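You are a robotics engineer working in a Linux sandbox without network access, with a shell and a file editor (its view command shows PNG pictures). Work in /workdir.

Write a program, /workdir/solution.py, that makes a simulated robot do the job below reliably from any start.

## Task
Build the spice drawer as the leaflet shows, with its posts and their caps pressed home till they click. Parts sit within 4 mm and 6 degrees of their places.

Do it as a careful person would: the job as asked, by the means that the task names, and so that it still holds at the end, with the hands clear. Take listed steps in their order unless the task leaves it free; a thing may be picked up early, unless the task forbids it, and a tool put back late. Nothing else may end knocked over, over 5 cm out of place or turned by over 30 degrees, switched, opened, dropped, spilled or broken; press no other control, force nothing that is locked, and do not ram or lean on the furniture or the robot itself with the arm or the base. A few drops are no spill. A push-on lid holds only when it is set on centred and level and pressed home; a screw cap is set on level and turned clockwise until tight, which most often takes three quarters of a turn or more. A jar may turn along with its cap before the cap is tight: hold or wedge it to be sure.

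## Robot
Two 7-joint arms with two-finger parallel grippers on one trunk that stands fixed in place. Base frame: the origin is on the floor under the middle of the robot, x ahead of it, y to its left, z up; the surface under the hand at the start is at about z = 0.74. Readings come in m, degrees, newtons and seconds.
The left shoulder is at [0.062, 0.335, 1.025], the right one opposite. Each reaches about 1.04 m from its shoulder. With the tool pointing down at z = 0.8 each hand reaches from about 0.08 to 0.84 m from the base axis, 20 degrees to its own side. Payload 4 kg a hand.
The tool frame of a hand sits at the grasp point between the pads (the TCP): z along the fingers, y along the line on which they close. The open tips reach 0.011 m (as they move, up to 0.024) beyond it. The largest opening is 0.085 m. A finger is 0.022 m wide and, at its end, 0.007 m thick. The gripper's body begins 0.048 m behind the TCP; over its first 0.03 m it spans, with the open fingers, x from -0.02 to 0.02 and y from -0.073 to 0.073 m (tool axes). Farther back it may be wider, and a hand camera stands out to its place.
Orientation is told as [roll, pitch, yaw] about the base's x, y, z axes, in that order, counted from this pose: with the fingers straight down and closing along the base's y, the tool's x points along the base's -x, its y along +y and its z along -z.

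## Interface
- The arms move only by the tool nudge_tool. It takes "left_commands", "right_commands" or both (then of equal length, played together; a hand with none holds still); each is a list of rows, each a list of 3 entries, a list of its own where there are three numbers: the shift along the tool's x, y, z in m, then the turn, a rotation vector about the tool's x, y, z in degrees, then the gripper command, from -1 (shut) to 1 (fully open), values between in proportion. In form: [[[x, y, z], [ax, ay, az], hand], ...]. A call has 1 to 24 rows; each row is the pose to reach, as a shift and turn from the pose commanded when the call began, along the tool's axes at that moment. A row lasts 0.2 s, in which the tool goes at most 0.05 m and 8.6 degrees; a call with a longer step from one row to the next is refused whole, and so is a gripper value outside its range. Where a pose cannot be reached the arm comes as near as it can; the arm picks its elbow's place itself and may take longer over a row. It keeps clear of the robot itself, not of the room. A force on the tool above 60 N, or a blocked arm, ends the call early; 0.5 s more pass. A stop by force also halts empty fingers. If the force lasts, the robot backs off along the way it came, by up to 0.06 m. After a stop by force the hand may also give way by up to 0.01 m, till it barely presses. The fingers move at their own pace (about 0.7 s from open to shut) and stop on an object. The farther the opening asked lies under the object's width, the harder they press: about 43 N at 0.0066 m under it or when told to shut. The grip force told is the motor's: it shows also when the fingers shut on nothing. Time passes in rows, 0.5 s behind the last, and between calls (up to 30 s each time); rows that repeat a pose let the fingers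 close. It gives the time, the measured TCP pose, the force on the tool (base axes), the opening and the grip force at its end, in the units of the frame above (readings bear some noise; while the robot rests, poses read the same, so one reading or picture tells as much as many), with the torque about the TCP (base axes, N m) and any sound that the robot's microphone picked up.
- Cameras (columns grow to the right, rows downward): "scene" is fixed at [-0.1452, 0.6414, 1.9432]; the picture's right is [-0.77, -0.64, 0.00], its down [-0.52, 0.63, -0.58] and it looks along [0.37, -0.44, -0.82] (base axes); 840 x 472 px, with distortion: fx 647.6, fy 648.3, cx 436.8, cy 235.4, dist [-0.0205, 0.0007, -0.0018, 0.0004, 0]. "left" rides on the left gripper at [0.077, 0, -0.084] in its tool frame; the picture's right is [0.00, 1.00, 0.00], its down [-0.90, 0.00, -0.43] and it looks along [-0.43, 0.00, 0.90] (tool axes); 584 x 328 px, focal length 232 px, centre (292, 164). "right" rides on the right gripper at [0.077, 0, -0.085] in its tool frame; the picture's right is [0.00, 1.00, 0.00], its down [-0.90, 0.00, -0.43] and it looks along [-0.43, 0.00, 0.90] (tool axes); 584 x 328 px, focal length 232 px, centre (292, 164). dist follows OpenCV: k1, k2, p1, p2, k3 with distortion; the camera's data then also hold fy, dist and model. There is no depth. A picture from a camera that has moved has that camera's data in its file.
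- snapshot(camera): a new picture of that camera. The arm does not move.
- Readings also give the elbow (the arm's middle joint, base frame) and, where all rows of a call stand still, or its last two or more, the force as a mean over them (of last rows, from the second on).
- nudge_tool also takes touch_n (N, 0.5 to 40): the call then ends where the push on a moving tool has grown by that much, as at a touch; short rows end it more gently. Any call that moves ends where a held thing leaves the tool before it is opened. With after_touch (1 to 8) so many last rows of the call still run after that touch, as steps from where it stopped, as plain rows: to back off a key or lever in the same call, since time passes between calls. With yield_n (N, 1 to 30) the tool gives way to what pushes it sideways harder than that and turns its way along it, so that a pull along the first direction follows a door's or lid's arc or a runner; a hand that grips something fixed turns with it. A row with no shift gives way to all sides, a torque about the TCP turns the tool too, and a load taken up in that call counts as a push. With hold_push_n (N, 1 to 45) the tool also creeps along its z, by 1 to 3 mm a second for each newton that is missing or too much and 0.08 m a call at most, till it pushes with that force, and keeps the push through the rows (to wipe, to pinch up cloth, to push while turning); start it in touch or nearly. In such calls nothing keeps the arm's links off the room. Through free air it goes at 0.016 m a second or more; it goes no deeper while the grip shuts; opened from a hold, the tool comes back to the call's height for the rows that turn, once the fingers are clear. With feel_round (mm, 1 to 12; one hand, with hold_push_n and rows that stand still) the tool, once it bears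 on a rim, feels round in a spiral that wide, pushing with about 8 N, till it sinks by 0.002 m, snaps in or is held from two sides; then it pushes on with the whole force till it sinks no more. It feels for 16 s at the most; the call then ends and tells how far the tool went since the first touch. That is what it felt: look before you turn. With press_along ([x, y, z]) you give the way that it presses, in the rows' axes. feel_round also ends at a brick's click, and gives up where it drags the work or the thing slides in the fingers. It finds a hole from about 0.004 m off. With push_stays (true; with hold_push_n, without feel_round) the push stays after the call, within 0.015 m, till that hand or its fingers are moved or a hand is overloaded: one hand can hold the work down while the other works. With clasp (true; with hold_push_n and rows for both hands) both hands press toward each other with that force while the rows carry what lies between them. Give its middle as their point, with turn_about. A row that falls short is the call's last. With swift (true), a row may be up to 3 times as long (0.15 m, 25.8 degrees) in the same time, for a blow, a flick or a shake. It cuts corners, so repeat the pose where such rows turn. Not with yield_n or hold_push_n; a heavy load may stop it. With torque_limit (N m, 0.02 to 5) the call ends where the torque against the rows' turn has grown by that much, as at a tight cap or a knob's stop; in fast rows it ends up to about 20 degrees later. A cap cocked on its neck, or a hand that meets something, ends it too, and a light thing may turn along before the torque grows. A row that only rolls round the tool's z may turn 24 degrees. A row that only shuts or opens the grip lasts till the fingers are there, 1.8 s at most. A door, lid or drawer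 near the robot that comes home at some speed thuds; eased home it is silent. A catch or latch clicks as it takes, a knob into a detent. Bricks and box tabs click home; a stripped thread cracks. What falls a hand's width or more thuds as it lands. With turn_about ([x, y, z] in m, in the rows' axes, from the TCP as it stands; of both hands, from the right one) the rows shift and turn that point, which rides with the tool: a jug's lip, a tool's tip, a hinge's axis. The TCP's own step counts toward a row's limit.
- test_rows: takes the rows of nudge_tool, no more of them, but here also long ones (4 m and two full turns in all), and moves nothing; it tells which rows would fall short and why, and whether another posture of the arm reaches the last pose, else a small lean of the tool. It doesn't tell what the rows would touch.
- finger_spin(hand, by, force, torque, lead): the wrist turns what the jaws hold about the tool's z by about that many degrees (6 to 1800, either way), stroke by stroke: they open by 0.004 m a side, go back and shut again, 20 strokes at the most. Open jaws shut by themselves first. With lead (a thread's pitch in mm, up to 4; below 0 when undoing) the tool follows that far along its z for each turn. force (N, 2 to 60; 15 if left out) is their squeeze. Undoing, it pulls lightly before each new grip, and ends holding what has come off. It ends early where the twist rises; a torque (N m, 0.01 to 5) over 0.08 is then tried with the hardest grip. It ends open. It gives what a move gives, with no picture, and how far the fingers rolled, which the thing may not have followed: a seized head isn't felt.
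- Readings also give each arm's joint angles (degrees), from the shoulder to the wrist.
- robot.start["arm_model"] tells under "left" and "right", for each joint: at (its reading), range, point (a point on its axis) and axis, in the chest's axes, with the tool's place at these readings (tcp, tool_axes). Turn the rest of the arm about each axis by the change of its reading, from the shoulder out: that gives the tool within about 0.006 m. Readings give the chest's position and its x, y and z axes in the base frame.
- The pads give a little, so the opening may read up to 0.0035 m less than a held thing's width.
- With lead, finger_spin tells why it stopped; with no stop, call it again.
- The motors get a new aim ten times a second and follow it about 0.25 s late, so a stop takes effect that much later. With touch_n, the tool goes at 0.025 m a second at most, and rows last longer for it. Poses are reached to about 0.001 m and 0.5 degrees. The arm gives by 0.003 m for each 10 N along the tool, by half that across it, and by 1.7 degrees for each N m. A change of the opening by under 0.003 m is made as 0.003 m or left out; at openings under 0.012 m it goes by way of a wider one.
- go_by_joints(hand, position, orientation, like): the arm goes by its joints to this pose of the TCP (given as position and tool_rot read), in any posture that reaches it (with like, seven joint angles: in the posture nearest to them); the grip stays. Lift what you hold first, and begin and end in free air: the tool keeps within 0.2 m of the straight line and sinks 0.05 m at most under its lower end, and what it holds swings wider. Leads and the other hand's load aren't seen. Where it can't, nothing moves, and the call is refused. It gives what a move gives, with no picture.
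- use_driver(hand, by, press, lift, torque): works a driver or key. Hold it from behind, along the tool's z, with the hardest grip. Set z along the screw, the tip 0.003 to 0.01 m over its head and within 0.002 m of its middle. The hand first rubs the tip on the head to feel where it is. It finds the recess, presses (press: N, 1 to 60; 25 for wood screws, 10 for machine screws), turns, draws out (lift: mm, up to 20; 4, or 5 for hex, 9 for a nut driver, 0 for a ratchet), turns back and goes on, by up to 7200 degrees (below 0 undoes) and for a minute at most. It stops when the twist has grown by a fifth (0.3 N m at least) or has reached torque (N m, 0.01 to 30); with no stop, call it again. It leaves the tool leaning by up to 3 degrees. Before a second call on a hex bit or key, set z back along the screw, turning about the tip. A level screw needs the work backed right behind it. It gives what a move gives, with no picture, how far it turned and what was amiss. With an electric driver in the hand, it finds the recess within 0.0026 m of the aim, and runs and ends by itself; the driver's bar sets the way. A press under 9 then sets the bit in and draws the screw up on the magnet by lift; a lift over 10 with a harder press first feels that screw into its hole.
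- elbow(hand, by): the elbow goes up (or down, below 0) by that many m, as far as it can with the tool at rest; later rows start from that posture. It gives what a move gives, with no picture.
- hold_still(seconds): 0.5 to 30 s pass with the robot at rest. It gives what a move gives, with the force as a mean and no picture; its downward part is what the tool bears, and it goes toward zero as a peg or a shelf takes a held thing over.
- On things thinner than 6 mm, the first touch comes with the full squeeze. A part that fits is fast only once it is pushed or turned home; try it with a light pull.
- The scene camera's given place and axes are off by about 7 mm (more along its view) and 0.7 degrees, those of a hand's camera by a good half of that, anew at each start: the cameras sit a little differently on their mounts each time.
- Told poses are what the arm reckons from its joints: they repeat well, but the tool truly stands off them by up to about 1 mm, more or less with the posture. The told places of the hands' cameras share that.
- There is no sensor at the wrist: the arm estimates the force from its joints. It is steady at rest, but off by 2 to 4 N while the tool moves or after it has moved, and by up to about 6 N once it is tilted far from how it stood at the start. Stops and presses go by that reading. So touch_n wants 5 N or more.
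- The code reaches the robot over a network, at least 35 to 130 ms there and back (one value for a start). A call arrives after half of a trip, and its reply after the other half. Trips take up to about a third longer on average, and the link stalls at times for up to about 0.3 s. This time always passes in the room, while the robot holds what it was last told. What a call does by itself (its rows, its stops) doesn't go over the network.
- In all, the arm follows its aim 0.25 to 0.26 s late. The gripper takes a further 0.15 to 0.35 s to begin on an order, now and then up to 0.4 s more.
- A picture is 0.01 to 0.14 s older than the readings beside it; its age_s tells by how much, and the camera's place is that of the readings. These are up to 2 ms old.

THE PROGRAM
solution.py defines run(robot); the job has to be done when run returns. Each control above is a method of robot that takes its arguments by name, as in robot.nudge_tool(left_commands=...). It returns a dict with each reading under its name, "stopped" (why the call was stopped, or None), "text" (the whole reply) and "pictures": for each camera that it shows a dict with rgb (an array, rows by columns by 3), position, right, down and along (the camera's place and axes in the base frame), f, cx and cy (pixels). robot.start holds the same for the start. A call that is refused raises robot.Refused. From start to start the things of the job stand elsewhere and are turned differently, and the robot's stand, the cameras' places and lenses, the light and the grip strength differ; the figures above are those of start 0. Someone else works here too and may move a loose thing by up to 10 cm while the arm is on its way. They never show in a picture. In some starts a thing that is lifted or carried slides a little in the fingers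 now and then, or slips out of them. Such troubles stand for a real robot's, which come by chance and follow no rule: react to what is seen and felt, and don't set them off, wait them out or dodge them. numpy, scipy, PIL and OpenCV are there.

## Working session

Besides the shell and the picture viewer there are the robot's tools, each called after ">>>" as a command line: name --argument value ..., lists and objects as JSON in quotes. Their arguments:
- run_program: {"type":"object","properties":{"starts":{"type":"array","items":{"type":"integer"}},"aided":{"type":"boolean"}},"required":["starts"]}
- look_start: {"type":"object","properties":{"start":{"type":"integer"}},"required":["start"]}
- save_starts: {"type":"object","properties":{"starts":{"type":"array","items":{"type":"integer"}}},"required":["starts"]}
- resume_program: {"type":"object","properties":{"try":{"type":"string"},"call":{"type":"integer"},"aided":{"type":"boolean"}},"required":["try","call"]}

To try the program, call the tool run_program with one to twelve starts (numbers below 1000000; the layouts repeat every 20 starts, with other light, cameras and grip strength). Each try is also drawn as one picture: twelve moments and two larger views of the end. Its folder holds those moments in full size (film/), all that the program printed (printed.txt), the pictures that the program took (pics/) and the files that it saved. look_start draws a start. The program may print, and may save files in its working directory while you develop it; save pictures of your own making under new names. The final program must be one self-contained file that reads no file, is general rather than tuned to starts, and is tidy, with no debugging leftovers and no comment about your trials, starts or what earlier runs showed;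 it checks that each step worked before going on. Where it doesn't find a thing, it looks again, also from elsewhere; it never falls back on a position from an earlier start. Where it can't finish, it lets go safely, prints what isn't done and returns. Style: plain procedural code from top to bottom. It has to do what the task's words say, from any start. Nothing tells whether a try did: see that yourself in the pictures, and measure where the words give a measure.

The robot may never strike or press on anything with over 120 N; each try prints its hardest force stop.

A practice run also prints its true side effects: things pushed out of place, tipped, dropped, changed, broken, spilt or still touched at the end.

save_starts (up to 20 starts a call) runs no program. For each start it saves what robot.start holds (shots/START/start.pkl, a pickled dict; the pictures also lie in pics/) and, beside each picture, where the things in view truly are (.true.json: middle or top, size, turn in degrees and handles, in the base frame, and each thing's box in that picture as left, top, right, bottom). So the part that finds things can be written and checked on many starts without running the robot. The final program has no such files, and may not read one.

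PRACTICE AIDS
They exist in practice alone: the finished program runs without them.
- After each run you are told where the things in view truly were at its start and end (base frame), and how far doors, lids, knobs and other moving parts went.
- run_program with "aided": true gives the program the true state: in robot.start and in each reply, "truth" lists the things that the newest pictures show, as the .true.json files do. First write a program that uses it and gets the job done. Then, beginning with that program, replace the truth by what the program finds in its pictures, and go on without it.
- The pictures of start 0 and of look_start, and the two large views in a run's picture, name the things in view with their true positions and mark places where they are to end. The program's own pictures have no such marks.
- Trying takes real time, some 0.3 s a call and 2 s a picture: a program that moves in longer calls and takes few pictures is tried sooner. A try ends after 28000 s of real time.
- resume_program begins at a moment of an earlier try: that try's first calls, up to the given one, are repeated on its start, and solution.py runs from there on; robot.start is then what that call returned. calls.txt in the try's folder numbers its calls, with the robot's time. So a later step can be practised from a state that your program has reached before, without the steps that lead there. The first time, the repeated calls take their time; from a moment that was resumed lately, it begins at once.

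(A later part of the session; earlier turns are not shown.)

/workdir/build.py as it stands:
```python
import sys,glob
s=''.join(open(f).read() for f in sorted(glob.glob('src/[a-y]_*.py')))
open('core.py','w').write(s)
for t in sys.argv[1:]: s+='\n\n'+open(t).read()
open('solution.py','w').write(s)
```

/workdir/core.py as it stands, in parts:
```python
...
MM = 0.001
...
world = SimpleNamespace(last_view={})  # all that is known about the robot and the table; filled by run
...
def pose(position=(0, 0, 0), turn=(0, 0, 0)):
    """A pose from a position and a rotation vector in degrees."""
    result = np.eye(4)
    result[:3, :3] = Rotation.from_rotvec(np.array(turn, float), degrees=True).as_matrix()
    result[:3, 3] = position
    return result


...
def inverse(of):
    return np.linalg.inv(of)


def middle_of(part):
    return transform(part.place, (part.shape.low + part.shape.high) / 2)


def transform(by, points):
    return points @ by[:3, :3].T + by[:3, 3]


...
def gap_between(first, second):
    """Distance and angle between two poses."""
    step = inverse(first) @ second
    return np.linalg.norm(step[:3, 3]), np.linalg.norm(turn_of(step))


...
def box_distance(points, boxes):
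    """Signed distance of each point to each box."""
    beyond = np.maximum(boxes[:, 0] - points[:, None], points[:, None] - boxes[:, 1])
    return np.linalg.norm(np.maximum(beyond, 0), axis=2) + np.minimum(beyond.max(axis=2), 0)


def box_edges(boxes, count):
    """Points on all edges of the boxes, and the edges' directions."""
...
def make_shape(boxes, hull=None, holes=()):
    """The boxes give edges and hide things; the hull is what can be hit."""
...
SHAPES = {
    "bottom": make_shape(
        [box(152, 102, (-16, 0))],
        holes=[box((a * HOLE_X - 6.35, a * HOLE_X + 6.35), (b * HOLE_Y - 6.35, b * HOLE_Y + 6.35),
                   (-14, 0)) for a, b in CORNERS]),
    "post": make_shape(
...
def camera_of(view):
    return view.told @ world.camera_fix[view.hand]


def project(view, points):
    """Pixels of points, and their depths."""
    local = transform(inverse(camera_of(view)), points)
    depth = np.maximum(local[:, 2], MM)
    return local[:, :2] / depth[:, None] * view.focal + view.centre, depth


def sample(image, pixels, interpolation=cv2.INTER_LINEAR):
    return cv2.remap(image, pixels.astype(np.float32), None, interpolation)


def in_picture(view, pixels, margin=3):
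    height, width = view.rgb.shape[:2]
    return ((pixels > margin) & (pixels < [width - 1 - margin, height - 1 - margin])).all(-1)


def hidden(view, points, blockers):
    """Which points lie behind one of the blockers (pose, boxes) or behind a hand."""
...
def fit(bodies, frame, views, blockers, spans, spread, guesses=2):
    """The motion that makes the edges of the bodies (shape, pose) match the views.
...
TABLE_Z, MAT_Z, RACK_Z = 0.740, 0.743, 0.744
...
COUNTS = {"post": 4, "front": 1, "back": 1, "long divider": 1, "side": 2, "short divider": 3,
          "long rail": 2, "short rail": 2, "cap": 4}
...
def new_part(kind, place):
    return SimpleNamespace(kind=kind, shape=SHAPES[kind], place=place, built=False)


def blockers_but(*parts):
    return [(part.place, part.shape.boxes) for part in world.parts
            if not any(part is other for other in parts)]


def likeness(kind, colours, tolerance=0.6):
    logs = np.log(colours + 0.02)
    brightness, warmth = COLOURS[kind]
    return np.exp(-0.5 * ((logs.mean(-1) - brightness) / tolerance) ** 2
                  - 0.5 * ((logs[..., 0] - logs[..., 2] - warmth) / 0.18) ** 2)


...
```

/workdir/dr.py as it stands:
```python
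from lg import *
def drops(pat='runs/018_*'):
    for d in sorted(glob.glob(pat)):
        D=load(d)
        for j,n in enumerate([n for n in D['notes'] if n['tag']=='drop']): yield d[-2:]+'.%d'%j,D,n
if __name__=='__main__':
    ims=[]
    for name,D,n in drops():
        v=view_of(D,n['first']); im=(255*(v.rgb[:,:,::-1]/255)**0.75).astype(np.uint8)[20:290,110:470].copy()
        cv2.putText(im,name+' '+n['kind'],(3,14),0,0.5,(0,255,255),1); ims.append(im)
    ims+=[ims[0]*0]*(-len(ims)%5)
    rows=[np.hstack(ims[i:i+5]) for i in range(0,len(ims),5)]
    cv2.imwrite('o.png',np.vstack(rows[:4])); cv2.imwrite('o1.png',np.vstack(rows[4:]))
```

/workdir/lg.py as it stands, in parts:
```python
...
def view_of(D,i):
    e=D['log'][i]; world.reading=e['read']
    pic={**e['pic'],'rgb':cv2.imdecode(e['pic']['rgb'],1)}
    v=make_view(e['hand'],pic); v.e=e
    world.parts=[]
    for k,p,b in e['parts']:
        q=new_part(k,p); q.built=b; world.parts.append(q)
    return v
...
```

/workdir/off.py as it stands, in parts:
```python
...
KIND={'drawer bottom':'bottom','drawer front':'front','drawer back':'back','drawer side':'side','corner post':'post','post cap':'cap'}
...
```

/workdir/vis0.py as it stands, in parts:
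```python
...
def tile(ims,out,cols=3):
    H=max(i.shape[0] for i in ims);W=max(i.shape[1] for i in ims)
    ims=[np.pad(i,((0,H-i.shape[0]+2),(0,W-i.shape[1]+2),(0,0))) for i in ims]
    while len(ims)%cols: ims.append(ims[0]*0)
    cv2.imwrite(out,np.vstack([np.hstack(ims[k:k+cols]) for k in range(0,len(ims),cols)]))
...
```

```bash
cd /workdir; cat lg.py off.py summ.py tr.py; ls runs | tail -40
```

```text
import pickle,glob,time,sys
from core import *
from off import draw,tile,tpose,layout_truth
np.set_printoptions(precision=2,suppress=True,linewidth=170)
def load(d):
    D=pickle.load(open(d+'/log.pkl','rb'))
    world.camera_fix=D['fix']; world.white=D['white']
    world.arms={h:arm_geometry(D['start'],h) for h in HANDS}
    return D
def view_of(D,i):
    e=D['log'][i]; world.reading=e['read']
    pic={**e['pic'],'rgb':cv2.imdecode(e['pic']['rgb'],1)}
    v=make_view(e['hand'],pic); v.e=e
    world.parts=[]
    for k,p,b in e['parts']:
        q=new_part(k,p); q.built=b; world.parts.append(q)
    return v
def overlay(v,s=3,held=True):
    b=[(p.shape,p.place) for p in world.parts if p.built]
    h=v.e['held']; hb=[]
    if h and h[1]==v.hand: hb=[(SHAPES[h[0]],v.tool@inverse(h[2]))]
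    im=draw(v,b,s,[(p,sh.boxes) for sh,p in hb])
    if hb: im=draw(v,hb,s,(),(0,0,255),im)
    return im
def at(D,t):
    return int(np.argmin([abs(e['read']['time']-t) for e in D['log']]))
def pair(D,t):
    ii=[i for i,e in enumerate(D['log']) if abs(e['read']['time']-t)<0.06]
    return pair_at(D,ii[0])
def pair_at(D,i):
    side=view_of(D,i+1); own=view_of(D,i)
    k,h,g=own.e['held']; place=own.tool@inverse(g)
    part=min(loose(k),key=lambda p:np.linalg.norm(p.place[:3,3]-place[:3,3])); part.place=place
    plan=SimpleNamespace(hand=h,grasp=SimpleNamespace(tool=g.copy()))
    near=flat_pose(*place[:3,3],yaw_of(place))
    refit_drawer(own,near); side.told=inverse(fit_drawer(side,near,[3*MM,3*MM,MM,.1,.1,1]))@side.told
    return part,plan,own,side
import pickle,glob,time,sys
from core import *
np.set_printoptions(precision=3,suppress=True,linewidth=170)
def load(d):
    D=pickle.load(open(d+'/log.pkl','rb'))
    world.camera_fix={h:np.eye(4) for h in HANDS}
    world.arms={h:arm_geometry(D['start'],h) for h in HANDS}
    V=[];truth={}
    for e in D['log']:
        world.reading=e['read']; v=make_view(e['hand'],e['pic']); v.tag=e['tag']; V.append(v)
        for t in e['read'].get('truth',[]): truth[(t['name'],tuple(np.round(t['centre'],2)))]=t
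    for t in D['start'].get('truth',[]): truth[(t['name'],tuple(np.round(t['centre'],2)))]=t
    for t in layout_truth(int(d.split('start')[-1])): truth[(t['name'],tuple(np.round(t['centre'],2)))]=t
    return V,list(truth.values())
def layout_truth(n):
    import json
    o=[]
    for f in glob.glob(f'shots/{n%20}/**/*.true.json',recursive=True):
        j=json.load(open(f)); o+=j if isinstance(j,list) else j['things']
    return o
KIND={'drawer bottom':'bottom','drawer front':'front','drawer back':'back','drawer side':'side','corner post':'post','post cap':'cap'}
def tpose(t):
    k=KIND.get(t['name'],t['name']); 
    if k not in SHAPES: k='cap' if 'cap' in k else None
    if k is None: return None,None
    s=SHAPES[k]; P=flat_pose(*t['centre'],t['yaw'])
    return k,P@pose(-(s.low+s.high)/2)
def draw(v,bodies,s=2,blockers=(),col=(0,255,0),im=None):
    if im is None: im=cv2.resize((255*(v.rgb[:,:,::-1]/255)**0.75).astype(np.uint8),None,fx=s,fy=s,interpolation=cv2.INTER_CUBIC)
    if bodies:
        p,d=visible_edges(v,bodies,list(blockers))
        for q in project(v,p)[0]: cv2.circle(im,tuple(int(round(c*16)) for c in ((q+.5)*s-.5)),12,col,-1,cv2.LINE_AA,4)
    return im
from vis0 import tile
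import sys,re
for d in sys.argv[1:]:
    print('==',d); cur=None
    def flush():
        if cur: print(cur['head'],'| tries',cur['line'],'looks',cur['hold']//2,'minshare %.2f'%cur['ms'],'maxfix %.1f/%.1f'%(cur['mx'],cur['mp']),cur['press'],cur['placed'],*cur['x'])
    for l in open(d+'/debug.txt'):
        w=l.split()
        if 'BUILD' in l:
            flush(); m=re.match(r'\s*([\d.]+) BUILD ([a-z ]+) (left|right) ([\d.]+)',l)
            cur=dict(head='%4.0f %-13s %s %s'%(float(m[1]),m[2],m[3][0],m[4]),line=0,hold=0,ms=1,mx=0,mp=0,press='',placed='',x=[])
        elif 'TROUBLE' in l or '!!' in l or 'park' in l or 'Error' in l or 'site' in l or 'NOTE' in l:
            (cur['x'].append('\n      '+l.strip()[:170]) if cur else print(l.strip()[:170]))
        elif not cur or len(w)<2: continue
        elif w[1]=='line': cur['line']+=1
        elif w[1]=='hold':
            cur['hold']+=1; n=[float(x) for x in re.findall(r'-?\d+\.?\d*',l)]
            cur['ms']=min(cur['ms'],n[1]); cur['mx']=max(cur['mx'],abs(n[3]),abs(n[5])); cur['mp']=max(cur['mp'],abs(n[7]))
        elif w[1]=='press':
            n=[float(x) for x in re.findall(r'-?\d+\.?\d*',l)]; cur['press']='F%.0f'%n[6]
        elif w[1]=='placed':
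            n=[float(x) for x in re.findall(r'-?\d+\.?\d*',l)]; cur['placed']='placed %.2f [%.1f %.1f %.1f]'%(n[1],*n[3:6])
    flush()
# truth history of things: tr.py RUN name-substring
import pickle,sys,numpy as np
D=pickle.load(open(sys.argv[1]+'/log.pkl','rb')); seen=[]
for e in D['log']:
    for t in e['truth'] or []:
        if any(s in t['name'] for s in sys.argv[2:]):
            c=np.array(t['centre'])
            if c[2]>0.86: continue
            if not any(n==t['name'] and np.abs(c-p).max()<0.0015 and abs(y-t['yaw'])<1.5 for n,p,y in seen):
                seen.append((t['name'],c,t['yaw'])); print(e['read']['time'],e['hand'],t['name'],t['centre'],t['yaw'],t['tilt'])
010_start44
010_start45
010_start46
010_start47
010_start48
010_start49
011_start60
011_start61
011_start62
012_start62
013_start60
013_start61
013_start62
014_start63
014_start64
014_start65
014_start66
014_start67
014_start68
014_start69
014_start70
014_start71
014_start72
014_start73
014_start74
015_start65
016_start65
017_start65
018_start80
018_start81
018_start82
018_start83
018_start84
018_start85
018_start86
018_start87
018_start88
018_start89
018_start90
018_start91
```

View /workdir/start0/pics/000_scene.png

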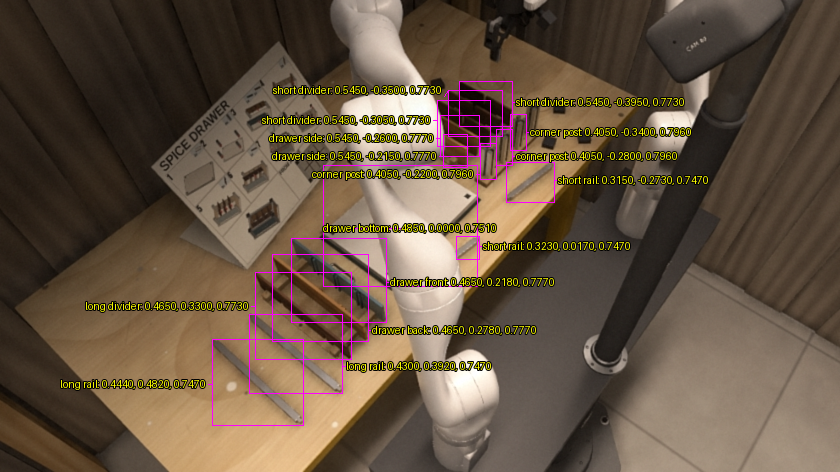

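View /workdir/o_80-6.png

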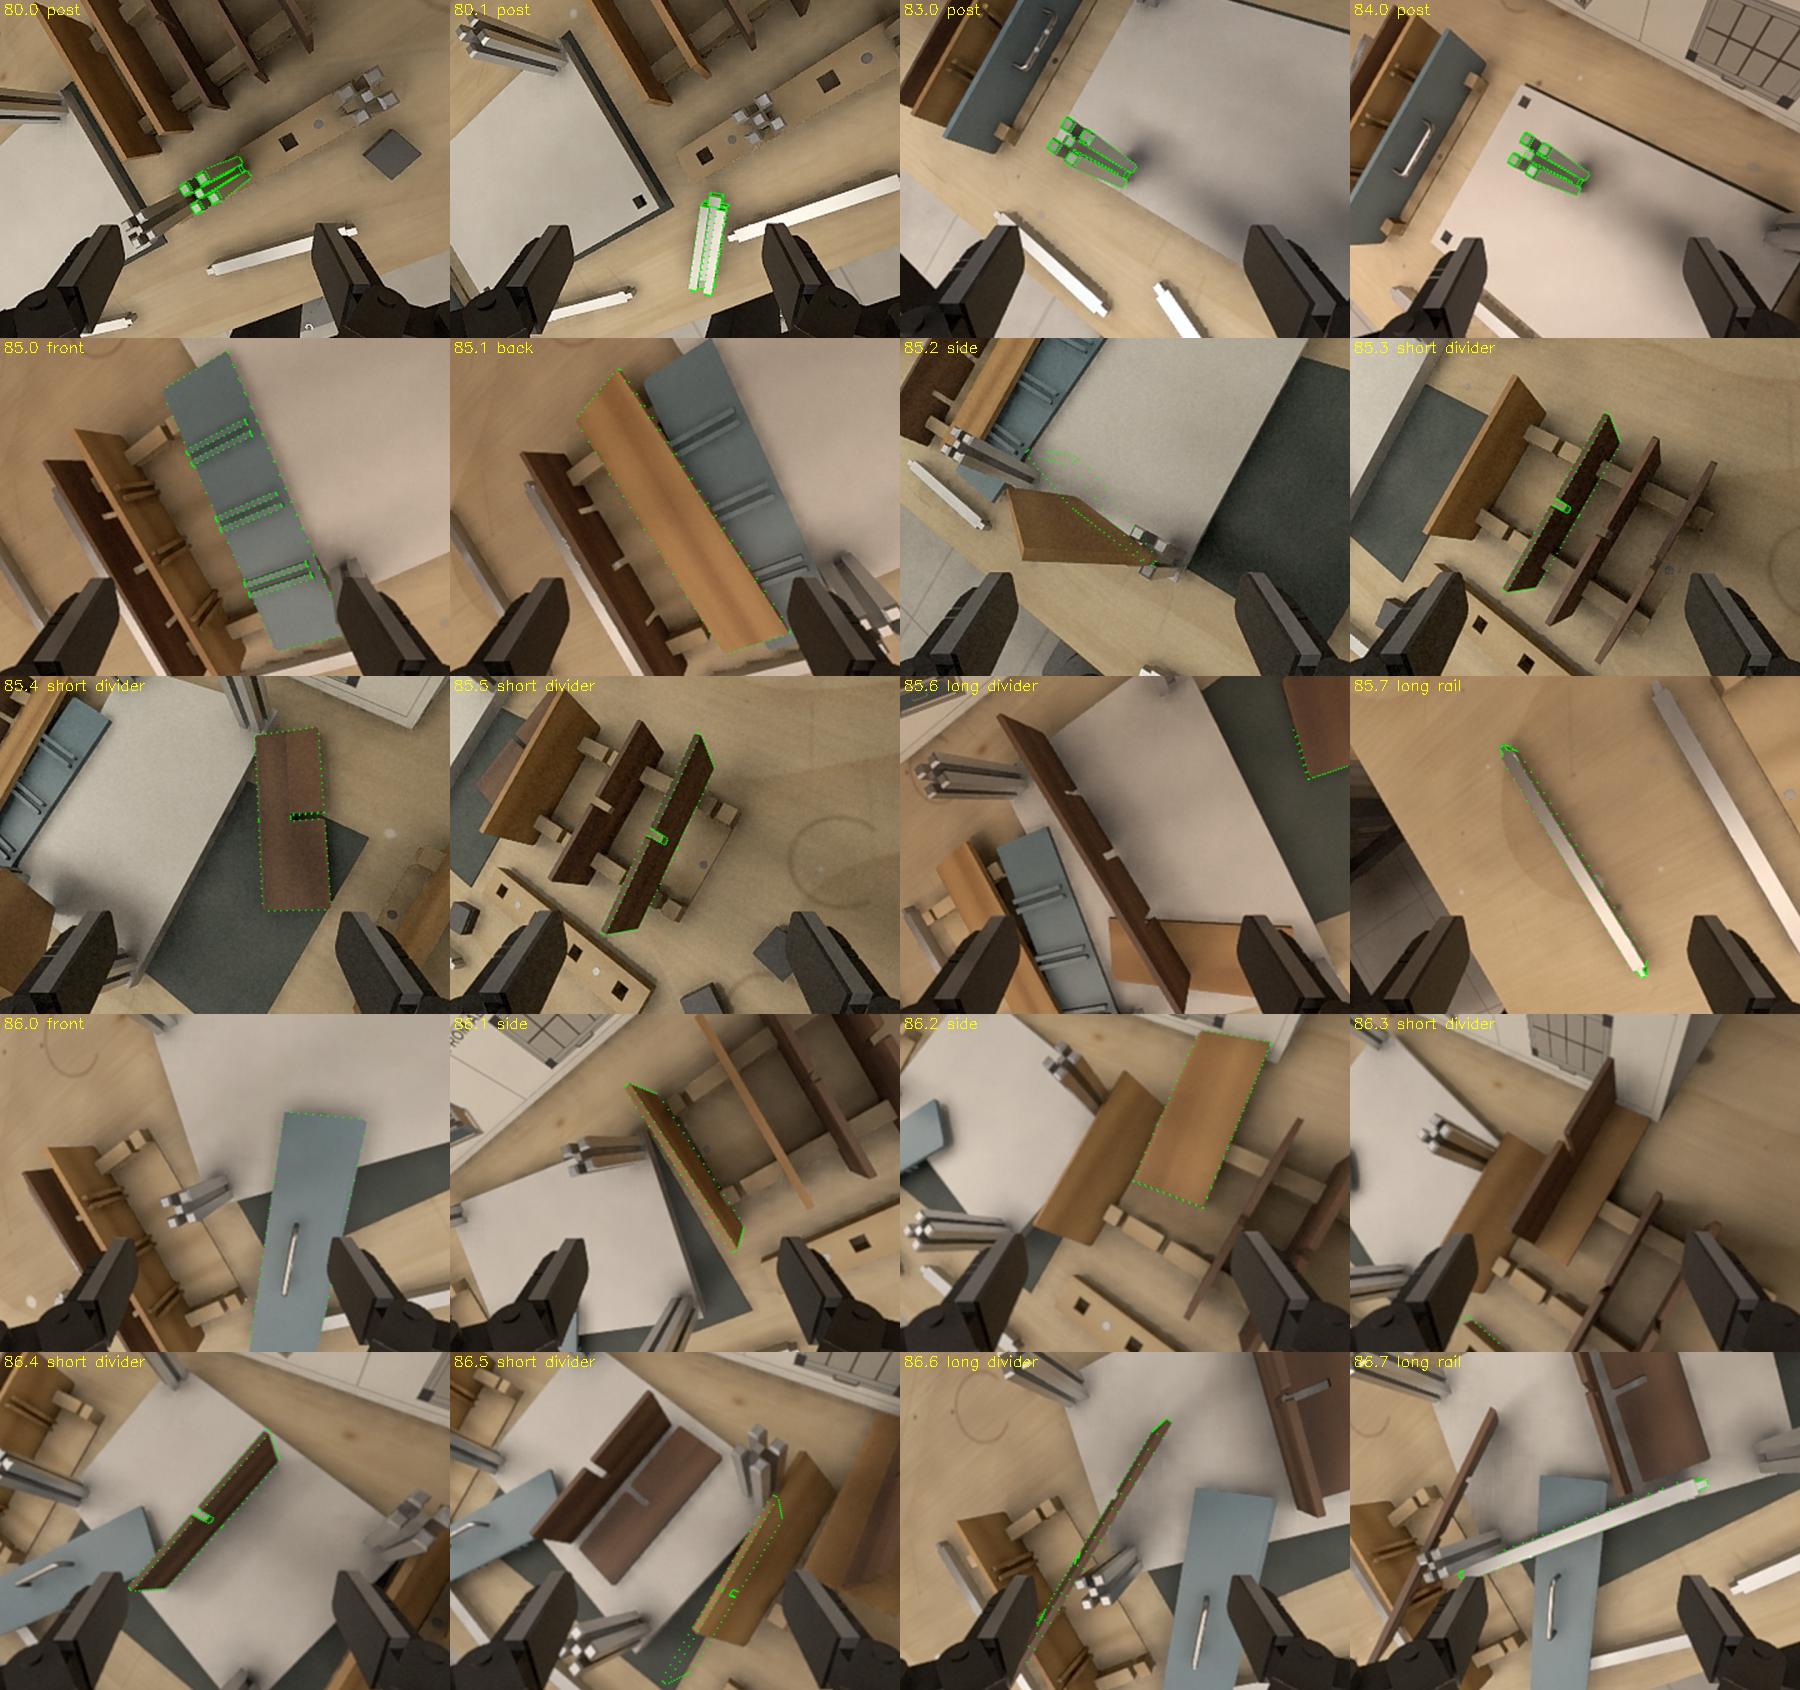

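```bash
cd /workdir; cat runs/014_start65/printed.txt | tail -20; ls runs/014_start65 | head -30; grep -h "site" runs/01[34]_*/debug.txt | head -20; grep -h "park" runs/014_*/debug.txt | head -30
```

```text
FAILED RuntimeError('still holding') 2
calls.txt
ck_0088.pkl
ck_0136.pkl
ck_0188.pkl
ck_0222.pkl
debug.txt
film
film.png
log.pkl
pics
printed.txt
replies.txt
solution.py
 171.3 site [0. 0. 0.] -90.022
 160.0 site [0. 0. 0.] -114.727
 155.3 site [0. 0. 0.] -86.268
 157.2 site [0. 0. 0.] -90.009
 156.1 site [0. 0. 0.] -89.989
 155.3 site [-0.04  0.    0.  ] -178.068
 152.9 site [-0.04  0.    0.  ] -103.057
 170.1 site [0. 0. 0.] -89.901
 165.5 site [0. 0. 0.] -90.065
 152.5 site [0. 0. 0.] -90.086
    clear_site(list(COUNTS)[1:])
  File "solution.py", line 1428, in clear_site
    park(part, [world.site @ place for place in dict(STEPS)[part.kind]])
 155.8 site [0. 0. 0.] -89.997
 150.9 site [0. 0. 0.] -81.781
 159.1 site [0. 0. 0.] -90.018
 158.2 site [0. 0. 0.] -93.238
 156.5 site [0. 0. 0.] -163.977
 156.1 park short rail left 6.881 [ 0.41 -0.  ] [0.69 0.43] 135.0
 522.9 park back left 0.494 [0.62 0.33] [0.44 0.38] 90.0
 990.4 park long rail left 0.491 [0.63 0.44] [0.44 0.38] 90.0
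 170.1 park short rail right 0.356 [ 0.4  -0.17] [0.34 0.1 ] 90.0
 152.5 park short rail right 0.931 [0.5  0.09] [0.43 0.16] 90.0
    park(part, [world.site @ place for place in dict(STEPS)[part.kind]])
  File "solution.py", line 1362, in park
```

```bash
cd /workdir; cat > fnd.py <<'EOF'
from core import *


def unit(vectors):
    return vectors / np.linalg.norm(vectors, axis=-1, keepdims=True)


def rotations(turns):
    """Poses from scipy's rotations."""
    return np.array([pose(turn=turn) for turn in turns.as_rotvec(degrees=True)])


QUARTER_TURNS = rotations(Rotation.create_group("O"))


def overlaps(shape, place, margin):
    """Whether a part would be inside a known one, grown by the margin."""
    core = np.clip(shape.outline, shape.low + 2 * MM, shape.high - 2 * MM)
    return any((box_distance(transform(inverse(other.place) @ place, core), other.shape.hull).min(1)
                < margin).mean() > 0.1 for other in world.parts)


def straight_edges(view):
    """The rays to both ends of each straight edge in the picture."""
    logs = np.log(view.rgb + 25)
    detector = cv2.createLineSegmentDetector(scale=1.0, quant=1.5)
    found = []
    for channel in (100 * logs.mean(2) - 320, 250 * (logs[..., 0] - logs[..., 1]) + 100):
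        lines = detector.detect(np.uint8(np.clip(cv2.GaussianBlur(channel, (0, 0), 0.8), 0, 255)))[0]
        found += [] if lines is None else list(lines.reshape(-1, 2, 2))
    ends = np.array([line for line in found if np.linalg.norm(line[0] - line[1]) > 14]).reshape(-1, 2, 2)
    return np.dstack([(ends - view.centre) / view.focal, np.ones((len(ends), 2))]) @ camera_of(view)[:3, :3].T


def support_along(view, points, directions):
    """How clearly the view shows edges at these points (any array of them) that run these ways."""
    local = np.float32(transform(inverse(camera_of(view)), points))
    ways = np.float32(directions @ camera_of(view)[:3, :3])
    slope = local[..., :2] / np.maximum(local[..., 2:], MM)
    x, y = np.moveaxis(ways[..., :2] - slope * ways[..., 2:], -1, 0)
    pixels = (slope * view.focal + view.centre).reshape(-1, 2)
    rows = np.resize(pixels, (len(pixels) // 1000 + 1, 1000, 2))
    field = sample(view.edges, rows).reshape(-1, 2)[:len(pixels)].reshape(slope.shape)
    return (field[..., 0] * (y * y - x * x) - field[..., 1] * 2 * x * y) / (x * x + y * y + 0.01)


def lines_in_space(views):
    """The ends of the straight edges that several views agree on and that no known part explains."""
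    seen = [(camera_of(view)[:3, 3], straight_edges(view)) for view in views]
    lines, scores = [], []
    for eye, rays in seen:
        eyes = np.vstack([np.tile(other, (len(each), 1)) for other, each in seen if each is not rays]) - eye
        others = np.vstack([each for _, each in seen if each is not rays])
        planes = unit(np.cross(others[:, 0], others[:, 1]))
        offsets = (planes * eyes).sum(1)
        for pair in rays:
            ends = (offsets[:, None] / (planes @ pair.T + 1e-12))[..., None] * pair
            middles = ends.mean(1) - eyes
            ends = eye + ends[((np.cross(others[:, 0], middles) * np.cross(middles, others[:, 1])).sum(1) > 0)
                              & (np.abs(eye[2] + ends[..., 2] - TABLE_Z - 0.098) < 0.102).all(1)
                              & (np.abs(offsets) > 0.025)]
            if len(ends):
                points = np.linspace(ends[:, 0], ends[:, 1], 10, axis=1)[:, 1:-1]
                ways = unit(ends[:, 1:] - ends[:, :1])
                score = np.mean([support_along(view, points, ways) for view in views], axis=(0, 2))
                lines.append(ends[score.argmax()])
                scores.append(score.max())
    lines, scores, kept = np.reshape(lines, (-1, 2, 3)), np.array(scores), []
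    for place, boxes in blockers_but():
        points = transform(inverse(place), np.linspace(lines[:, 0], lines[:, 1], 5).reshape(-1, 3))
        scores[(box_distance(points, boxes).min(1) < 2.5 * MM).reshape(5, -1).mean(0) > 0.7] = 0
    while scores.max(initial=0) > 0.25:
        best = lines[scores.argmax()]
        kept.append(best)
        scores[(np.linalg.norm(np.cross(lines - best[0], unit(best[1] - best[0])), axis=2).max(1) < 2 * MM)
               & (np.linalg.norm(lines.mean(1) - best.mean(0), axis=1) < np.linalg.norm(best[1] - best[0]))] = 0
    return kept


def outline_scores(half, places, views):
    """For each pose of a box about its middle, how well the edges that face the views match them."""
    points, directions = box_edges([np.array([-half, half])], lambda length: np.arange(0.1, 1, 0.2))
    faces = np.sign(points) * (1 - directions)
    turns, middles = places[:, :3, :3].transpose(0, 2, 1), places[:, None, :3, 3]
    weights = np.sqrt(directions @ half)
    total, count = 0, 0
    for view in views:
        eyes = np.einsum("nij,nkj->nki", turns, camera_of(view)[:3, 3] - middles)
        facing = (faces * eyes > half).any(2) * weights
        total += (facing * support_along(view, points @ turns + middles, directions @ turns)).sum(1)
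        count += facing.sum(1)
    return total / count


def box_on(line, half, views):
    """The best pose of a box, long along its x, that has this line as an edge; with its score."""
    way = unit(line[1] - line[0])
    frame = pose(line.mean(0), Rotation.align_vectors(way, [1, 0, 0])[0].as_rotvec(degrees=True))
    rolls = np.tile(np.eye(4), (int(6.3 * np.linalg.norm(half[1:]) / (1.5 * MM)) + 12, 1, 1))
    rolls[:, :3, :3] = Rotation.from_rotvec(np.arange(len(rolls))[:, None] * [2 * np.pi / len(rolls), 0, 0]).as_matrix()
    places = np.concatenate([frame @ rolls @ pose(half * [0, 1, side]) for side in (-1, 1)])
    sunk = places[:, 2, 3] - np.abs(places[:, 2, 1:3]) @ half[1:] < TABLE_Z - 4 * MM
    places = places[(outline_scores(half, places, views) - sunk).argsort()[-2:]]
    play = abs(half[0] - np.linalg.norm(line[1] - line[0]) / 2) + 6 * MM
    slides = np.array([pose((shift, 0, 0)) for shift in np.arange(-play, play, 1.5 * MM)])
    places = (places[:, None] @ slides).reshape(-1, 4, 4)
    scores = outline_scores(half, places, views)
    return scores.max(), places[scores.argmax()]


def settle(shape, place, frame, views, slide=0):
    """Correct a pose in all ways, searching so far along the frame's x."""
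    result = fit([(shape, place)], frame, views, blockers_but(), [slide, 0, 0, 0, 0, 0], [3 * MM] * 3 + [5] * 3, 1)
    result.place = result.motion @ place
    return result


def colour_of(half, place, views):
    """The colour of the faces that a box shows to the views."""
    spots = np.array([spot for spot in product((-1, -0.6, 0, 0.6, 1), repeat=3) if np.abs(spot).tolist().count(1) == 1])
    areas = (np.abs(spots) == 1) @ (1 / half)
    points, colours, weights = transform(place, spots * half), [], []
    for view in views:
        pixels = project(view, points)[0]
        colours.append(sample(view.rgb, pixels[None])[0] / world.white[view.hand])
        weights.append(areas * (in_picture(view, pixels) & ~hidden(view, points, [*blockers_but(), (place, np.array([[-half, half]]))])))
    return np.vstack(colours), np.concatenate(weights)


def find_anywhere(kind, lines, views):
    """A part of this kind in any pose, from the lines that could be its long edges."""
    shape = SHAPES[kind]
    body = shape.hull[0]
    half = np.sort(body[1] - body[0])[::-1] / 2
    plain = make_shape([np.array([-half, half])])
    guesses = [box_on(line, half, views) for line in lines if 0.4 < np.linalg.norm(line[1] - line[0]) / half[0] < 2.4]
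    places = []
    for score, place in sorted(guesses, key=lambda guess: -guess[0]):
        if len(places) < 12 and not overlaps(plain, place, 0) and all(
                gap_between(place, other)[0] > 2 * MM for other in places):
            places.append(place)
    boxes = sorted((settle(plain, place, place, views) for place in places), key=lambda result: -result.merit)
    flips = [turn @ pose(-body.mean(0)) for turn in QUARTER_TURNS
             if np.allclose(np.abs(turn[:3, :3] @ (body[1] - body[0])), 2 * half)]
    out = []
    for each in boxes[:4]:
        if overlaps(plain, each.place, 0): continue
        results = [settle(shape, each.place @ flip, each.place, views, 10 * MM) for flip in flips]
        r = max(results, key=lambda result: result.merit); r.all = sorted(round(x.merit) for x in results)
        r.frame = r.motion @ each.place; r.box = each
        r.score = outline_scores(half, r.frame[None], views)[0]
        c, w = colour_of(half, r.frame, views)
        r.like = (likeness(kind, c, 0.8) * w).sum() / (w.sum() + 1e-9); l = np.log(c + 0.02)
        r.col = (l.mean(1) * w).sum() / (w.sum() + 1e-9), ((l[:, 0] - l[:, 2]) * w).sum() / (w.sum() + 1e-9)
        r.low = transform(r.place, shape.outline)[:, 2].min()
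        out.append(r)
    return sorted(out, key=lambda result: -result.merit)
EOF
cat > t33.py <<'EOF'
# positives and negatives for the finder
from dr import *
from fnd import *
from off import KIND
rows=[]
for name,D,n in drops(sys.argv[1]):
    V=[view_of(D,i) for i in range(n['first'],n['last'])]
    if name[-1]=='0': known=[]
    for k,p in known: world.parts.append(new_part(k,p))
    t=time.time(); L=lines_in_space(V); t1=time.time()
    R=find_anywhere(n['kind'],L,V); t2=time.time()
    T=[t for v in V for t in v.e['truth'] or [] if KIND.get(t['name'],t['name'])==n['kind']]
    def show(tag,k,r):
        c=middle_of(new_part(k,r.place)); e=min([np.linalg.norm(c-t['centre']) for t in T],default=9)
        print(tag,name,'%-13s'%k,'err %6.1f'%(e*1e3),'sc %.2f sh %.2f n %4d m %4d like %.2f col %5.2f %5.2f low %.3f d %.2f'%(r.score,r.share,r.count,r.merit,r.like,*r.col,r.low,np.linalg.norm((c-n['at'][:3,3])[:2])),r.place[2,:3],r.all[-4:] if tag=='P' else '', '%.0f+%.0fs'%(t1-t,t2-t1) if tag=='P' else '',flush=True)
        rows.append((tag,name,k,e,r))
    if R:
        show('P',n['kind'],R[0]); known.append((n['kind'],R[0].place)); world.parts.append(new_part(*known[-1]))
        L=lines_in_space(V)
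        for k in {n['kind'],list(COUNTS)[len(rows)%9]}:
            for r in find_anywhere(k,L,V)[:1]: show('N',k,r)
    else: print(name,'none')
pickle.dump(rows,open(sys.argv[2],'wb'))
EOF
python3 build.py; export OMP_NUM_THREADS=1 OPENBLAS_NUM_THREADS=1; (python3 t33.py 'runs/018_start8[0-6]' fa.pkl > a.txt 2>&1 &) ; timeout 570 python3 t33.py 'runs/018_start[89][189]' fb.pkl > b.txt 2>&1; sleep 5; sort a.txt b.txt
```

```text
N 80.0 front         err  277.7 sc 0.23 sh 0.61 n  562 m  165 like 0.04 col -0.81  0.22 low 0.730 d 0.28 [-0.   -0.88  0.47]  
N 80.0 post          err  260.7 sc 0.24 sh 0.33 n 1257 m   16 like 0.32 col -0.68  0.24 low 0.737 d 0.26 [-0.14 -0.21 -0.97]  
N 80.1 post          err  105.3 sc 0.28 sh 0.31 n 1402 m   -5 like 0.01 col -1.37  0.78 low 0.798 d 0.12 [-0.85 -0.53  0.01]  
N 80.1 side          err  204.4 sc 0.33 sh 0.58 n  332 m   90 like 0.02 col -1.23  0.28 low 0.734 d 0.26 [-0.   -0.93 -0.36]  
N 83.0 post          err  303.2 sc 0.32 sh 0.28 n  931 m  -31 like 0.35 col  0.01  0.18 low 0.734 d 0.12 [ 0.88  0.48 -0.05]  
N 83.0 short rail    err  150.1 sc 0.47 sh 0.60 n  606 m  174 like 0.06 col -0.85  0.39 low 0.731 d 0.16 [-0.01  0.83 -0.56]  
N 84.0 front         err  255.2 sc 0.46 sh 0.57 n 1324 m  293 like 0.00 col -1.77  0.97 low 0.744 d 0.25 [-0.01  0.14  0.99]  
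N 84.0 post          err  178.0 sc 0.45 sh 0.36 n 1590 m   60 like 0.55 col -0.76  0.12 low 0.755 d 0.17 [ 0.32 -0.95 -0.05]  
N 85.0 front         err  318.1 sc 0.22 sh 0.77 n  302 m  138 like 0.07 col -0.56  0.15 low 0.732 d 0.35 [ 0.   -0.7   0.72]  
N 85.0 side          err  253.7 sc 0.33 sh 0.68 n  244 m   89 like 0.03 col -1.03  0.05 low 0.755 d 0.29 [-0.   -0.66 -0.75]  
N 85.1 back          err  347.2 sc 0.15 sh 0.75 n  315 m  138 like 0.02 col -0.52  0.15 low 0.731 d 0.35 [-0.01 -0.72  0.69]  
N 85.1 short rail    err  293.4 sc 0.27 sh 0.51 n  267 m   53 like 0.38 col -1.11 -0.02 low 0.752 d 0.30 [-0.  -0.6 -0.8]  
N 85.2 front         err  170.1 sc 0.25 sh 0.63 n  456 m  144 like 0.11 col -1.05  0.12 low 0.732 d 0.17 [-0.   -0.89  0.46]  
N 85.2 side          err  172.8 sc 0.26 sh 0.64 n  318 m  103 like 0.01 col -1.11  0.11 low 0.735 d 0.17 [-0.02 -0.87 -0.49]  
N 85.3 short divider err  149.2 sc 0.38 sh 0.52 n  597 m  123 like 0.51 col -0.62  0.48 low 0.753 d 0.15 [ 0.   -0.88  0.47]  
N 85.3 side          err  152.8 sc 0.35 sh 0.67 n  306 m  109 like 0.18 col -0.72  0.47 low 0.752 d 0.15 [-0.    0.87 -0.49]  
N 85.4 short divider err  152.8 sc 0.28 sh 0.58 n  475 m  127 like 0.05 col -0.26  0.09 low 0.742 d 0.21 [-0.01  0.84  0.55]  
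N 85.4 short rail    err  134.9 sc 0.23 sh 0.50 n  471 m   72 like 0.75 col -0.24  0.07 low 0.744 d 0.19 [ 0.02 -1.   -0.02]  
N 85.5 front         err  351.8 sc 0.19 sh 0.82 n  285 m  144 like 0.02 col -1.09  0.22 low 0.736 d 0.35 [-0.   -0.58  0.81]  
N 85.5 short divider err    1.2 sc 0.37 sh 0.80 n  310 m  150 like 0.79 col -1.14  0.54 low 0.742 d 0.25 [-0.   -1.    0.02]  
N 85.6 long divider  err  247.0 sc 0.33 sh 0.66 n  526 m  179 like 0.45 col -1.00  0.51 low 0.741 d 0.25 [-0.    1.   -0.01]  
N 85.6 side          err  123.5 sc 0.61 sh 0.89 n  326 m  187 like 0.83 col -0.78  0.68 low 0.759 d 0.11 [-0.    1.    0.01]  
N 85.7 long rail     err   91.8 sc 0.44 sh 0.51 n  580 m  112 like 0.00 col -1.20  0.79 low 0.755 d 0.23 [ 0.04 -0.65  0.76]  
N 85.7 short rail    err  100.4 sc 0.50 sh 0.55 n  609 m  143 like 0.00 col -1.03  0.65 low 0.746 d 0.24 [-0.05  0.79  0.61]  
N 86.0 front         err  262.6 sc 0.19 sh 0.85 n  374 m  201 like 0.08 col -0.69  0.13 low 0.732 d 0.35 [-0.01 -0.77  0.64]  
N 86.1 long divider  err  191.1 sc 0.37 sh 0.47 n 1153 m  177 like 0.07 col -0.25  0.08 low 0.741 d 0.19 [ 0.   -0.86  0.52]  
N 86.1 side          err  182.5 sc 0.37 sh 0.74 n  280 m  119 like 0.01 col -0.48  0.12 low 0.753 d 0.18 [ 0.01 -0.53 -0.85]  
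N 88.0 front         err  189.2 sc 0.34 sh 0.76 n  420 m  189 like 0.08 col -0.28  0.12 low 0.737 d 0.18 [-0.01 -0.79  0.61]  
N 88.0 long rail     err   77.6 sc 0.38 sh 0.50 n  472 m   87 like 0.02 col -1.67  0.50 low 0.774 d 0.06 [-0.    0.34  0.94]  
N 89.0 short divider err  148.6 sc 0.38 sh 0.60 n  479 m  136 like 0.48 col -0.30  0.37 low 0.751 d 0.14 [-0.   -0.93  0.38]  
N 89.0 side          err  240.1 sc 0.41 sh 0.56 n  473 m  116 like 0.01 col -1.25 -0.00 low 0.772 d 0.23 [-0.01 -0.02  1.  ]  
N 89.1 short divider err  165.9 sc 0.36 sh 0.62 n  409 m  125 like 0.03 col -0.16  0.05 low 0.745 d 0.17 [-0.86  0.5   0.02]  
N 89.1 short rail    err  173.3 sc 0.44 sh 0.56 n  250 m   63 like 0.55 col -0.36  0.05 low 0.782 d 0.18 [0.   0.96 0.29]  
N 89.2 front         err  107.8 sc 0.34 sh 0.68 n  530 m  194 like 0.01 col -1.03  0.25 low 0.735 d 0.26 [ 0.   -0.73  0.68]  
N 89.2 short divider err  119.6 sc 0.53 sh 0.55 n  668 m  155 like 0.07 col -1.31  0.80 low 0.777 d 0.24 [-0.01 -0.62 -0.78]  
N 89.3 long divider  err  199.4 sc 0.34 sh 0.58 n  780 m  205 like 0.44 col -0.76  0.27 low 0.737 d 0.20 [-0.    0.84  0.55]  
N 89.3 side          err  201.6 sc 0.36 sh 0.78 n  296 m  139 like 0.03 col -0.70  0.22 low 0.735 d 0.20 [ 0.01 -0.84 -0.54]  
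N 89.4 long rail     err  205.3 sc 0.20 sh 0.71 n  239 m   86 like 0.04 col -1.58  0.37 low 0.766 d 0.15 [-0.03  0.99 -0.12]  
N 89.4 short rail    err  178.5 sc 0.36 sh 0.58 n  431 m  100 like 0.03 col -1.29  0.57 low 0.751 d 0.12 [-0.    1.   -0.01]  
N 89.5 front         err  292.7 sc 0.27 sh 0.72 n  369 m  150 like 0.08 col -0.73  0.13 low 0.730 d 0.29 [ 0.   -0.78  0.63]  
N 89.5 long rail     err   66.2 sc 0.45 sh 0.71 n  456 m  181 like 0.77 col -0.44 -0.02 low 0.760 d 0.04 [ 0.    1.   -0.01]  
N 89.6 short rail    err  126.8 sc 0.25 sh 0.42 n  722 m   50 like 0.03 col -0.69  0.56 low 0.739 d 0.15 [-0.02 -1.    0.03]  
N 89.6 side          err  255.7 sc 0.37 sh 0.61 n  429 m  126 like 0.02 col -0.49  0.14 low 0.753 d 0.24 [-0.01 -0.52 -0.85]  
N 89.7 short rail    err   61.5 sc 0.49 sh 0.68 n  607 m  202 like 0.77 col -0.47 -0.01 low 0.784 d 0.07 [0.24 0.97 0.01]  
N 91.0 long divider  err  223.3 sc 0.27 sh 0.52 n  938 m  186 like 0.10 col -0.55  0.10 low 0.742 d 0.21 [-0.    0.84  0.54]  
N 91.0 post          err  211.0 sc 0.32 sh 0.36 n 1781 m   76 like 0.04 col -0.81  0.51 low 0.737 d 0.16 [-0.99  0.12 -0.01]  
N 91.1 long divider  err  234.5 sc 0.28 sh 0.52 n  760 m  153 like 0.38 col -1.51  0.29 low 0.737 d 0.33 [0.   0.63 0.78]  
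N 91.1 long rail     err  223.1 sc 0.26 sh 0.56 n  351 m   85 like 0.07 col -1.42  0.34 low 0.732 d 0.32 [-0.   -0.63 -0.78]  
N 91.2 long rail     err  229.5 sc 0.34 sh 0.51 n  494 m   97 like 0.16 col -1.33  0.29 low 0.732 d 0.23 [ 0.  -0.8  0.6]  
N 91.3 cap           err  127.3 sc 0.45 sh 0.67 n  329 m  117 like 0.00 col -1.05  0.72 low 0.741 d 0.17 [0.   0.02 1.  ]  
N 91.3 short rail    err  237.6 sc 0.38 sh 0.56 n  681 m  140 like 0.01 col -0.68  0.50 low 0.747 d 0.23 [-0.03  0.98 -0.2 ]  
N 91.4 back          err  290.9 sc 0.30 sh 0.54 n  581 m  131 like 0.03 col -0.75  0.16 low 0.729 d 0.24 [ 0.01 -0.9   0.43]  
N 91.4 short rail    err   99.0 sc 0.35 sh 0.39 n  679 m   48 like 0.58 col -0.71 -0.02 low 0.781 d 0.14 [ 0.07 -0.9   0.43]  
N 91.5 cap           err 9000.0 sc 0.36 sh 0.49 n  384 m   67 like 0.34 col -0.59  0.09 low 0.750 d 0.10 [ 0.04  0.84 -0.54]  
N 91.5 short divider err 9000.0 sc 0.30 sh 0.43 n  745 m   82 like 0.10 col -0.49  0.11 low 0.741 d 0.11 [-0.    0.96  0.28]  
N 91.6 cap           err 9000.0 sc 0.41 sh 0.48 n  365 m   63 like 0.01 col -0.65  0.55 low 0.740 d 0.19 [0.02 0.03 1.  ]  
P 80.0 post          err    0.4 sc 0.45 sh 0.75 n 1842 m  787 like 0.13 col -1.14  0.43 low 0.744 d 0.00 [ 0. -0.  1.] [788, 788, 788, 788] 3+17s
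P 80.1 post          err    0.6 sc 0.59 sh 0.73 n 1456 m  594 like 0.62 col -0.42  0.09 low 0.740 d 0.08 [-1.    0.02 -0.  ] [594, 594, 594, 594] 3+19s
P 83.0 post          err  184.6 sc 0.56 sh 0.76 n 1729 m  769 like 0.56 col -0.66  0.10 low 0.760 d 0.00 [-0. -0.  1.] [770, 770, 770, 770] 2+14s
P 84.0 post          err    0.9 sc 0.57 sh 0.75 n 1772 m  764 like 0.67 col -0.74  0.05 low 0.760 d 0.00 [ 0. -0.  1.] [765, 765, 765, 765] 3+15s
P 85.0 front         err    0.7 sc 0.72 sh 0.80 n 1911 m  924 like 0.84 col -0.75 -0.27 low 0.741 d 0.04 [-0.01  1.   -0.04] [282, 294, 683, 924] 2+8s
P 85.1 back          err    0.6 sc 0.76 sh 0.91 n  564 m  338 like 0.91 col -0.53  0.75 low 0.756 d 0.01 [ 0.03 -0.98  0.18] [-47, 6, 312, 339] 2+6s
P 85.2 side          err    1.0 sc 0.46 sh 0.57 n  542 m  139 like 0.51 col -0.92  0.67 low 0.758 d 0.01 [ 0.66 -0.28  0.7 ] [140, 140, 140, 140] 2+8s
P 85.3 short divider err    1.1 sc 0.69 sh 0.80 n  847 m  408 like 0.42 col -1.79  0.69 low 0.745 d 0.00 [-0. -0.  1.] [324, 324, 409, 409] 1+6s
P 85.4 short divider err    1.4 sc 0.44 sh 0.68 n  807 m  296 like 0.64 col -1.43  0.52 low 0.744 d 0.07 [ 0.07  0.99 -0.1 ] [191, 191, 297, 297] 2+7s
P 85.5 short divider err    1.4 sc 0.68 sh 0.84 n  850 m  449 like 0.38 col -1.78  0.83 low 0.763 d 0.01 [-0. -0.  1.] [361, 361, 449, 449] 2+7s
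P 85.6 long divider  err    0.3 sc 0.84 sh 0.87 n 1080 m  597 like 0.37 col -1.41  0.60 low 0.759 d 0.01 [-0.03  0.02  1.  ] [459, 459, 597, 597] 3+8s
P 85.7 long rail     err    0.7 sc 0.64 sh 0.84 n  735 m  384 like 0.52 col -0.38  0.14 low 0.740 d 0.00 [-0.  0.  1.] [385, 385, 385, 385] 2+7s
P 86.0 front         err    0.8 sc 0.72 sh 0.90 n  412 m  240 like 0.92 col -0.51 -0.27 low 0.753 d 0.09 [ 0.04 -1.    0.  ] [-137, -52, 214, 240] 2+8s
P 86.1 side          err    0.8 sc 0.64 sh 0.93 n  508 m  311 like 0.53 col -1.27  0.86 low 0.740 d 0.00 [ 0.   -0.01  1.  ] [311, 311, 311, 311] 3+10s
P 86.2 side          err    1.1 sc 0.63 sh 0.82 n  501 m  255 like 0.79 col -0.80  0.81 low 0.756 d 0.10 [-0.07  1.   -0.01] [256, 256, 256, 256] 2+10s
P 88.0 long rail     err    0.3 sc 0.59 sh 0.82 n  603 m  302 like 0.62 col -0.47  0.08 low 0.825 d 0.00 [ 0.   -0.02 -1.  ] [302, 302, 302, 302] 4+6s
P 89.0 short divider err    1.1 sc 0.71 sh 0.76 n  866 m  379 like 0.41 col -1.77  0.69 low 0.762 d 0.01 [ 0. -0.  1.] [307, 307, 380, 380] 2+10s
P 89.1 short divider err    0.3 sc 0.70 sh 0.83 n  871 m  448 like 0.72 col -1.01  0.38 low 0.759 d 0.03 [-0.45  0.89 -0.01] [354, 354, 448, 448] 2+11s
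P 89.2 short divider err    0.9 sc 0.73 sh 0.79 n  875 m  411 like 0.49 col -1.59  0.63 low 0.744 d 0.00 [0. 0. 1.] [339, 339, 411, 411] 2+10s
P 89.3 long divider  err    0.9 sc 0.77 sh 0.86 n 1164 m  626 like 0.51 col -1.38  0.61 low 0.744 d 0.00 [ 0. -0.  1.] [494, 494, 627, 627] 2+6s
P 89.4 long rail     err    0.6 sc 0.47 sh 0.76 n  614 m  270 like 0.44 col -0.61  0.14 low 0.744 d 0.06 [-0.39  0.12  0.91] [271, 271, 271, 271] 3+7s
P 89.5 long rail     err    0.3 sc 0.57 sh 0.83 n  684 m  349 like 0.67 col -0.58 -0.00 low 0.759 d 0.03 [ 0.37  0.1  -0.93] [349, 349, 349, 349] 3+8s
P 89.6 short rail    err    0.7 sc 0.51 sh 0.87 n  483 m  267 like 0.64 col -0.42  0.05 low 0.739 d 0.03 [0.   0.09 1.  ] [267, 267, 267, 267] 4+9s
P 89.7 short rail    err    0.6 sc 0.43 sh 0.74 n  717 m  306 like 0.57 col -0.70  0.07 low 0.759 d 0.04 [0.5  0.76 0.42] [307, 307, 307, 307] 3+8s
P 91.0 long divider  err    0.7 sc 0.72 sh 0.79 n 1349 m  637 like 0.73 col -1.28  0.53 low 0.814 d 0.03 [-0.06  1.   -0.01] [265, 265, 637, 637] 4+7s
P 91.1 long rail     err    0.4 sc 0.66 sh 0.87 n  714 m  397 like 0.45 col -0.46  0.14 low 0.740 d 0.00 [-0.   -0.01  1.  ] [398, 398, 398, 398] 2+6s
P 91.2 long rail     err    1.0 sc 0.68 sh 0.85 n  701 m  373 like 0.45 col -0.46  0.13 low 0.740 d 0.00 [-0.    0.01 -1.  ] [374, 374, 374, 374] 1+6s
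P 91.3 short rail    err    0.8 sc 0.59 sh 0.81 n  680 m  336 like 0.65 col -0.55 -0.01 low 0.817 d 0.00 [0.07 0.01 1.  ] [336, 336, 336, 336] 3+8s
P 91.4 short rail    err    0.4 sc 0.52 sh 0.79 n  663 m  292 like 0.50 col -0.32  0.12 low 0.739 d 0.08 [0.   0.03 1.  ] [293, 293, 293, 293] 3+8s
P 91.5 cap           err 9000.0 sc 0.64 sh 0.90 n  352 m  207 like 0.48 col -1.38  0.19 low 0.740 d 0.00 [-0.02  0.01  1.  ] [207, 207, 207, 207] 3+9s
P 91.6 cap           err 9000.0 sc 0.55 sh 0.77 n  366 m  168 like 0.60 col -1.41  0.06 low 0.742 d 0.00 [0.01 0.01 1.  ] [169, 169, 169, 169] 3+9s
```

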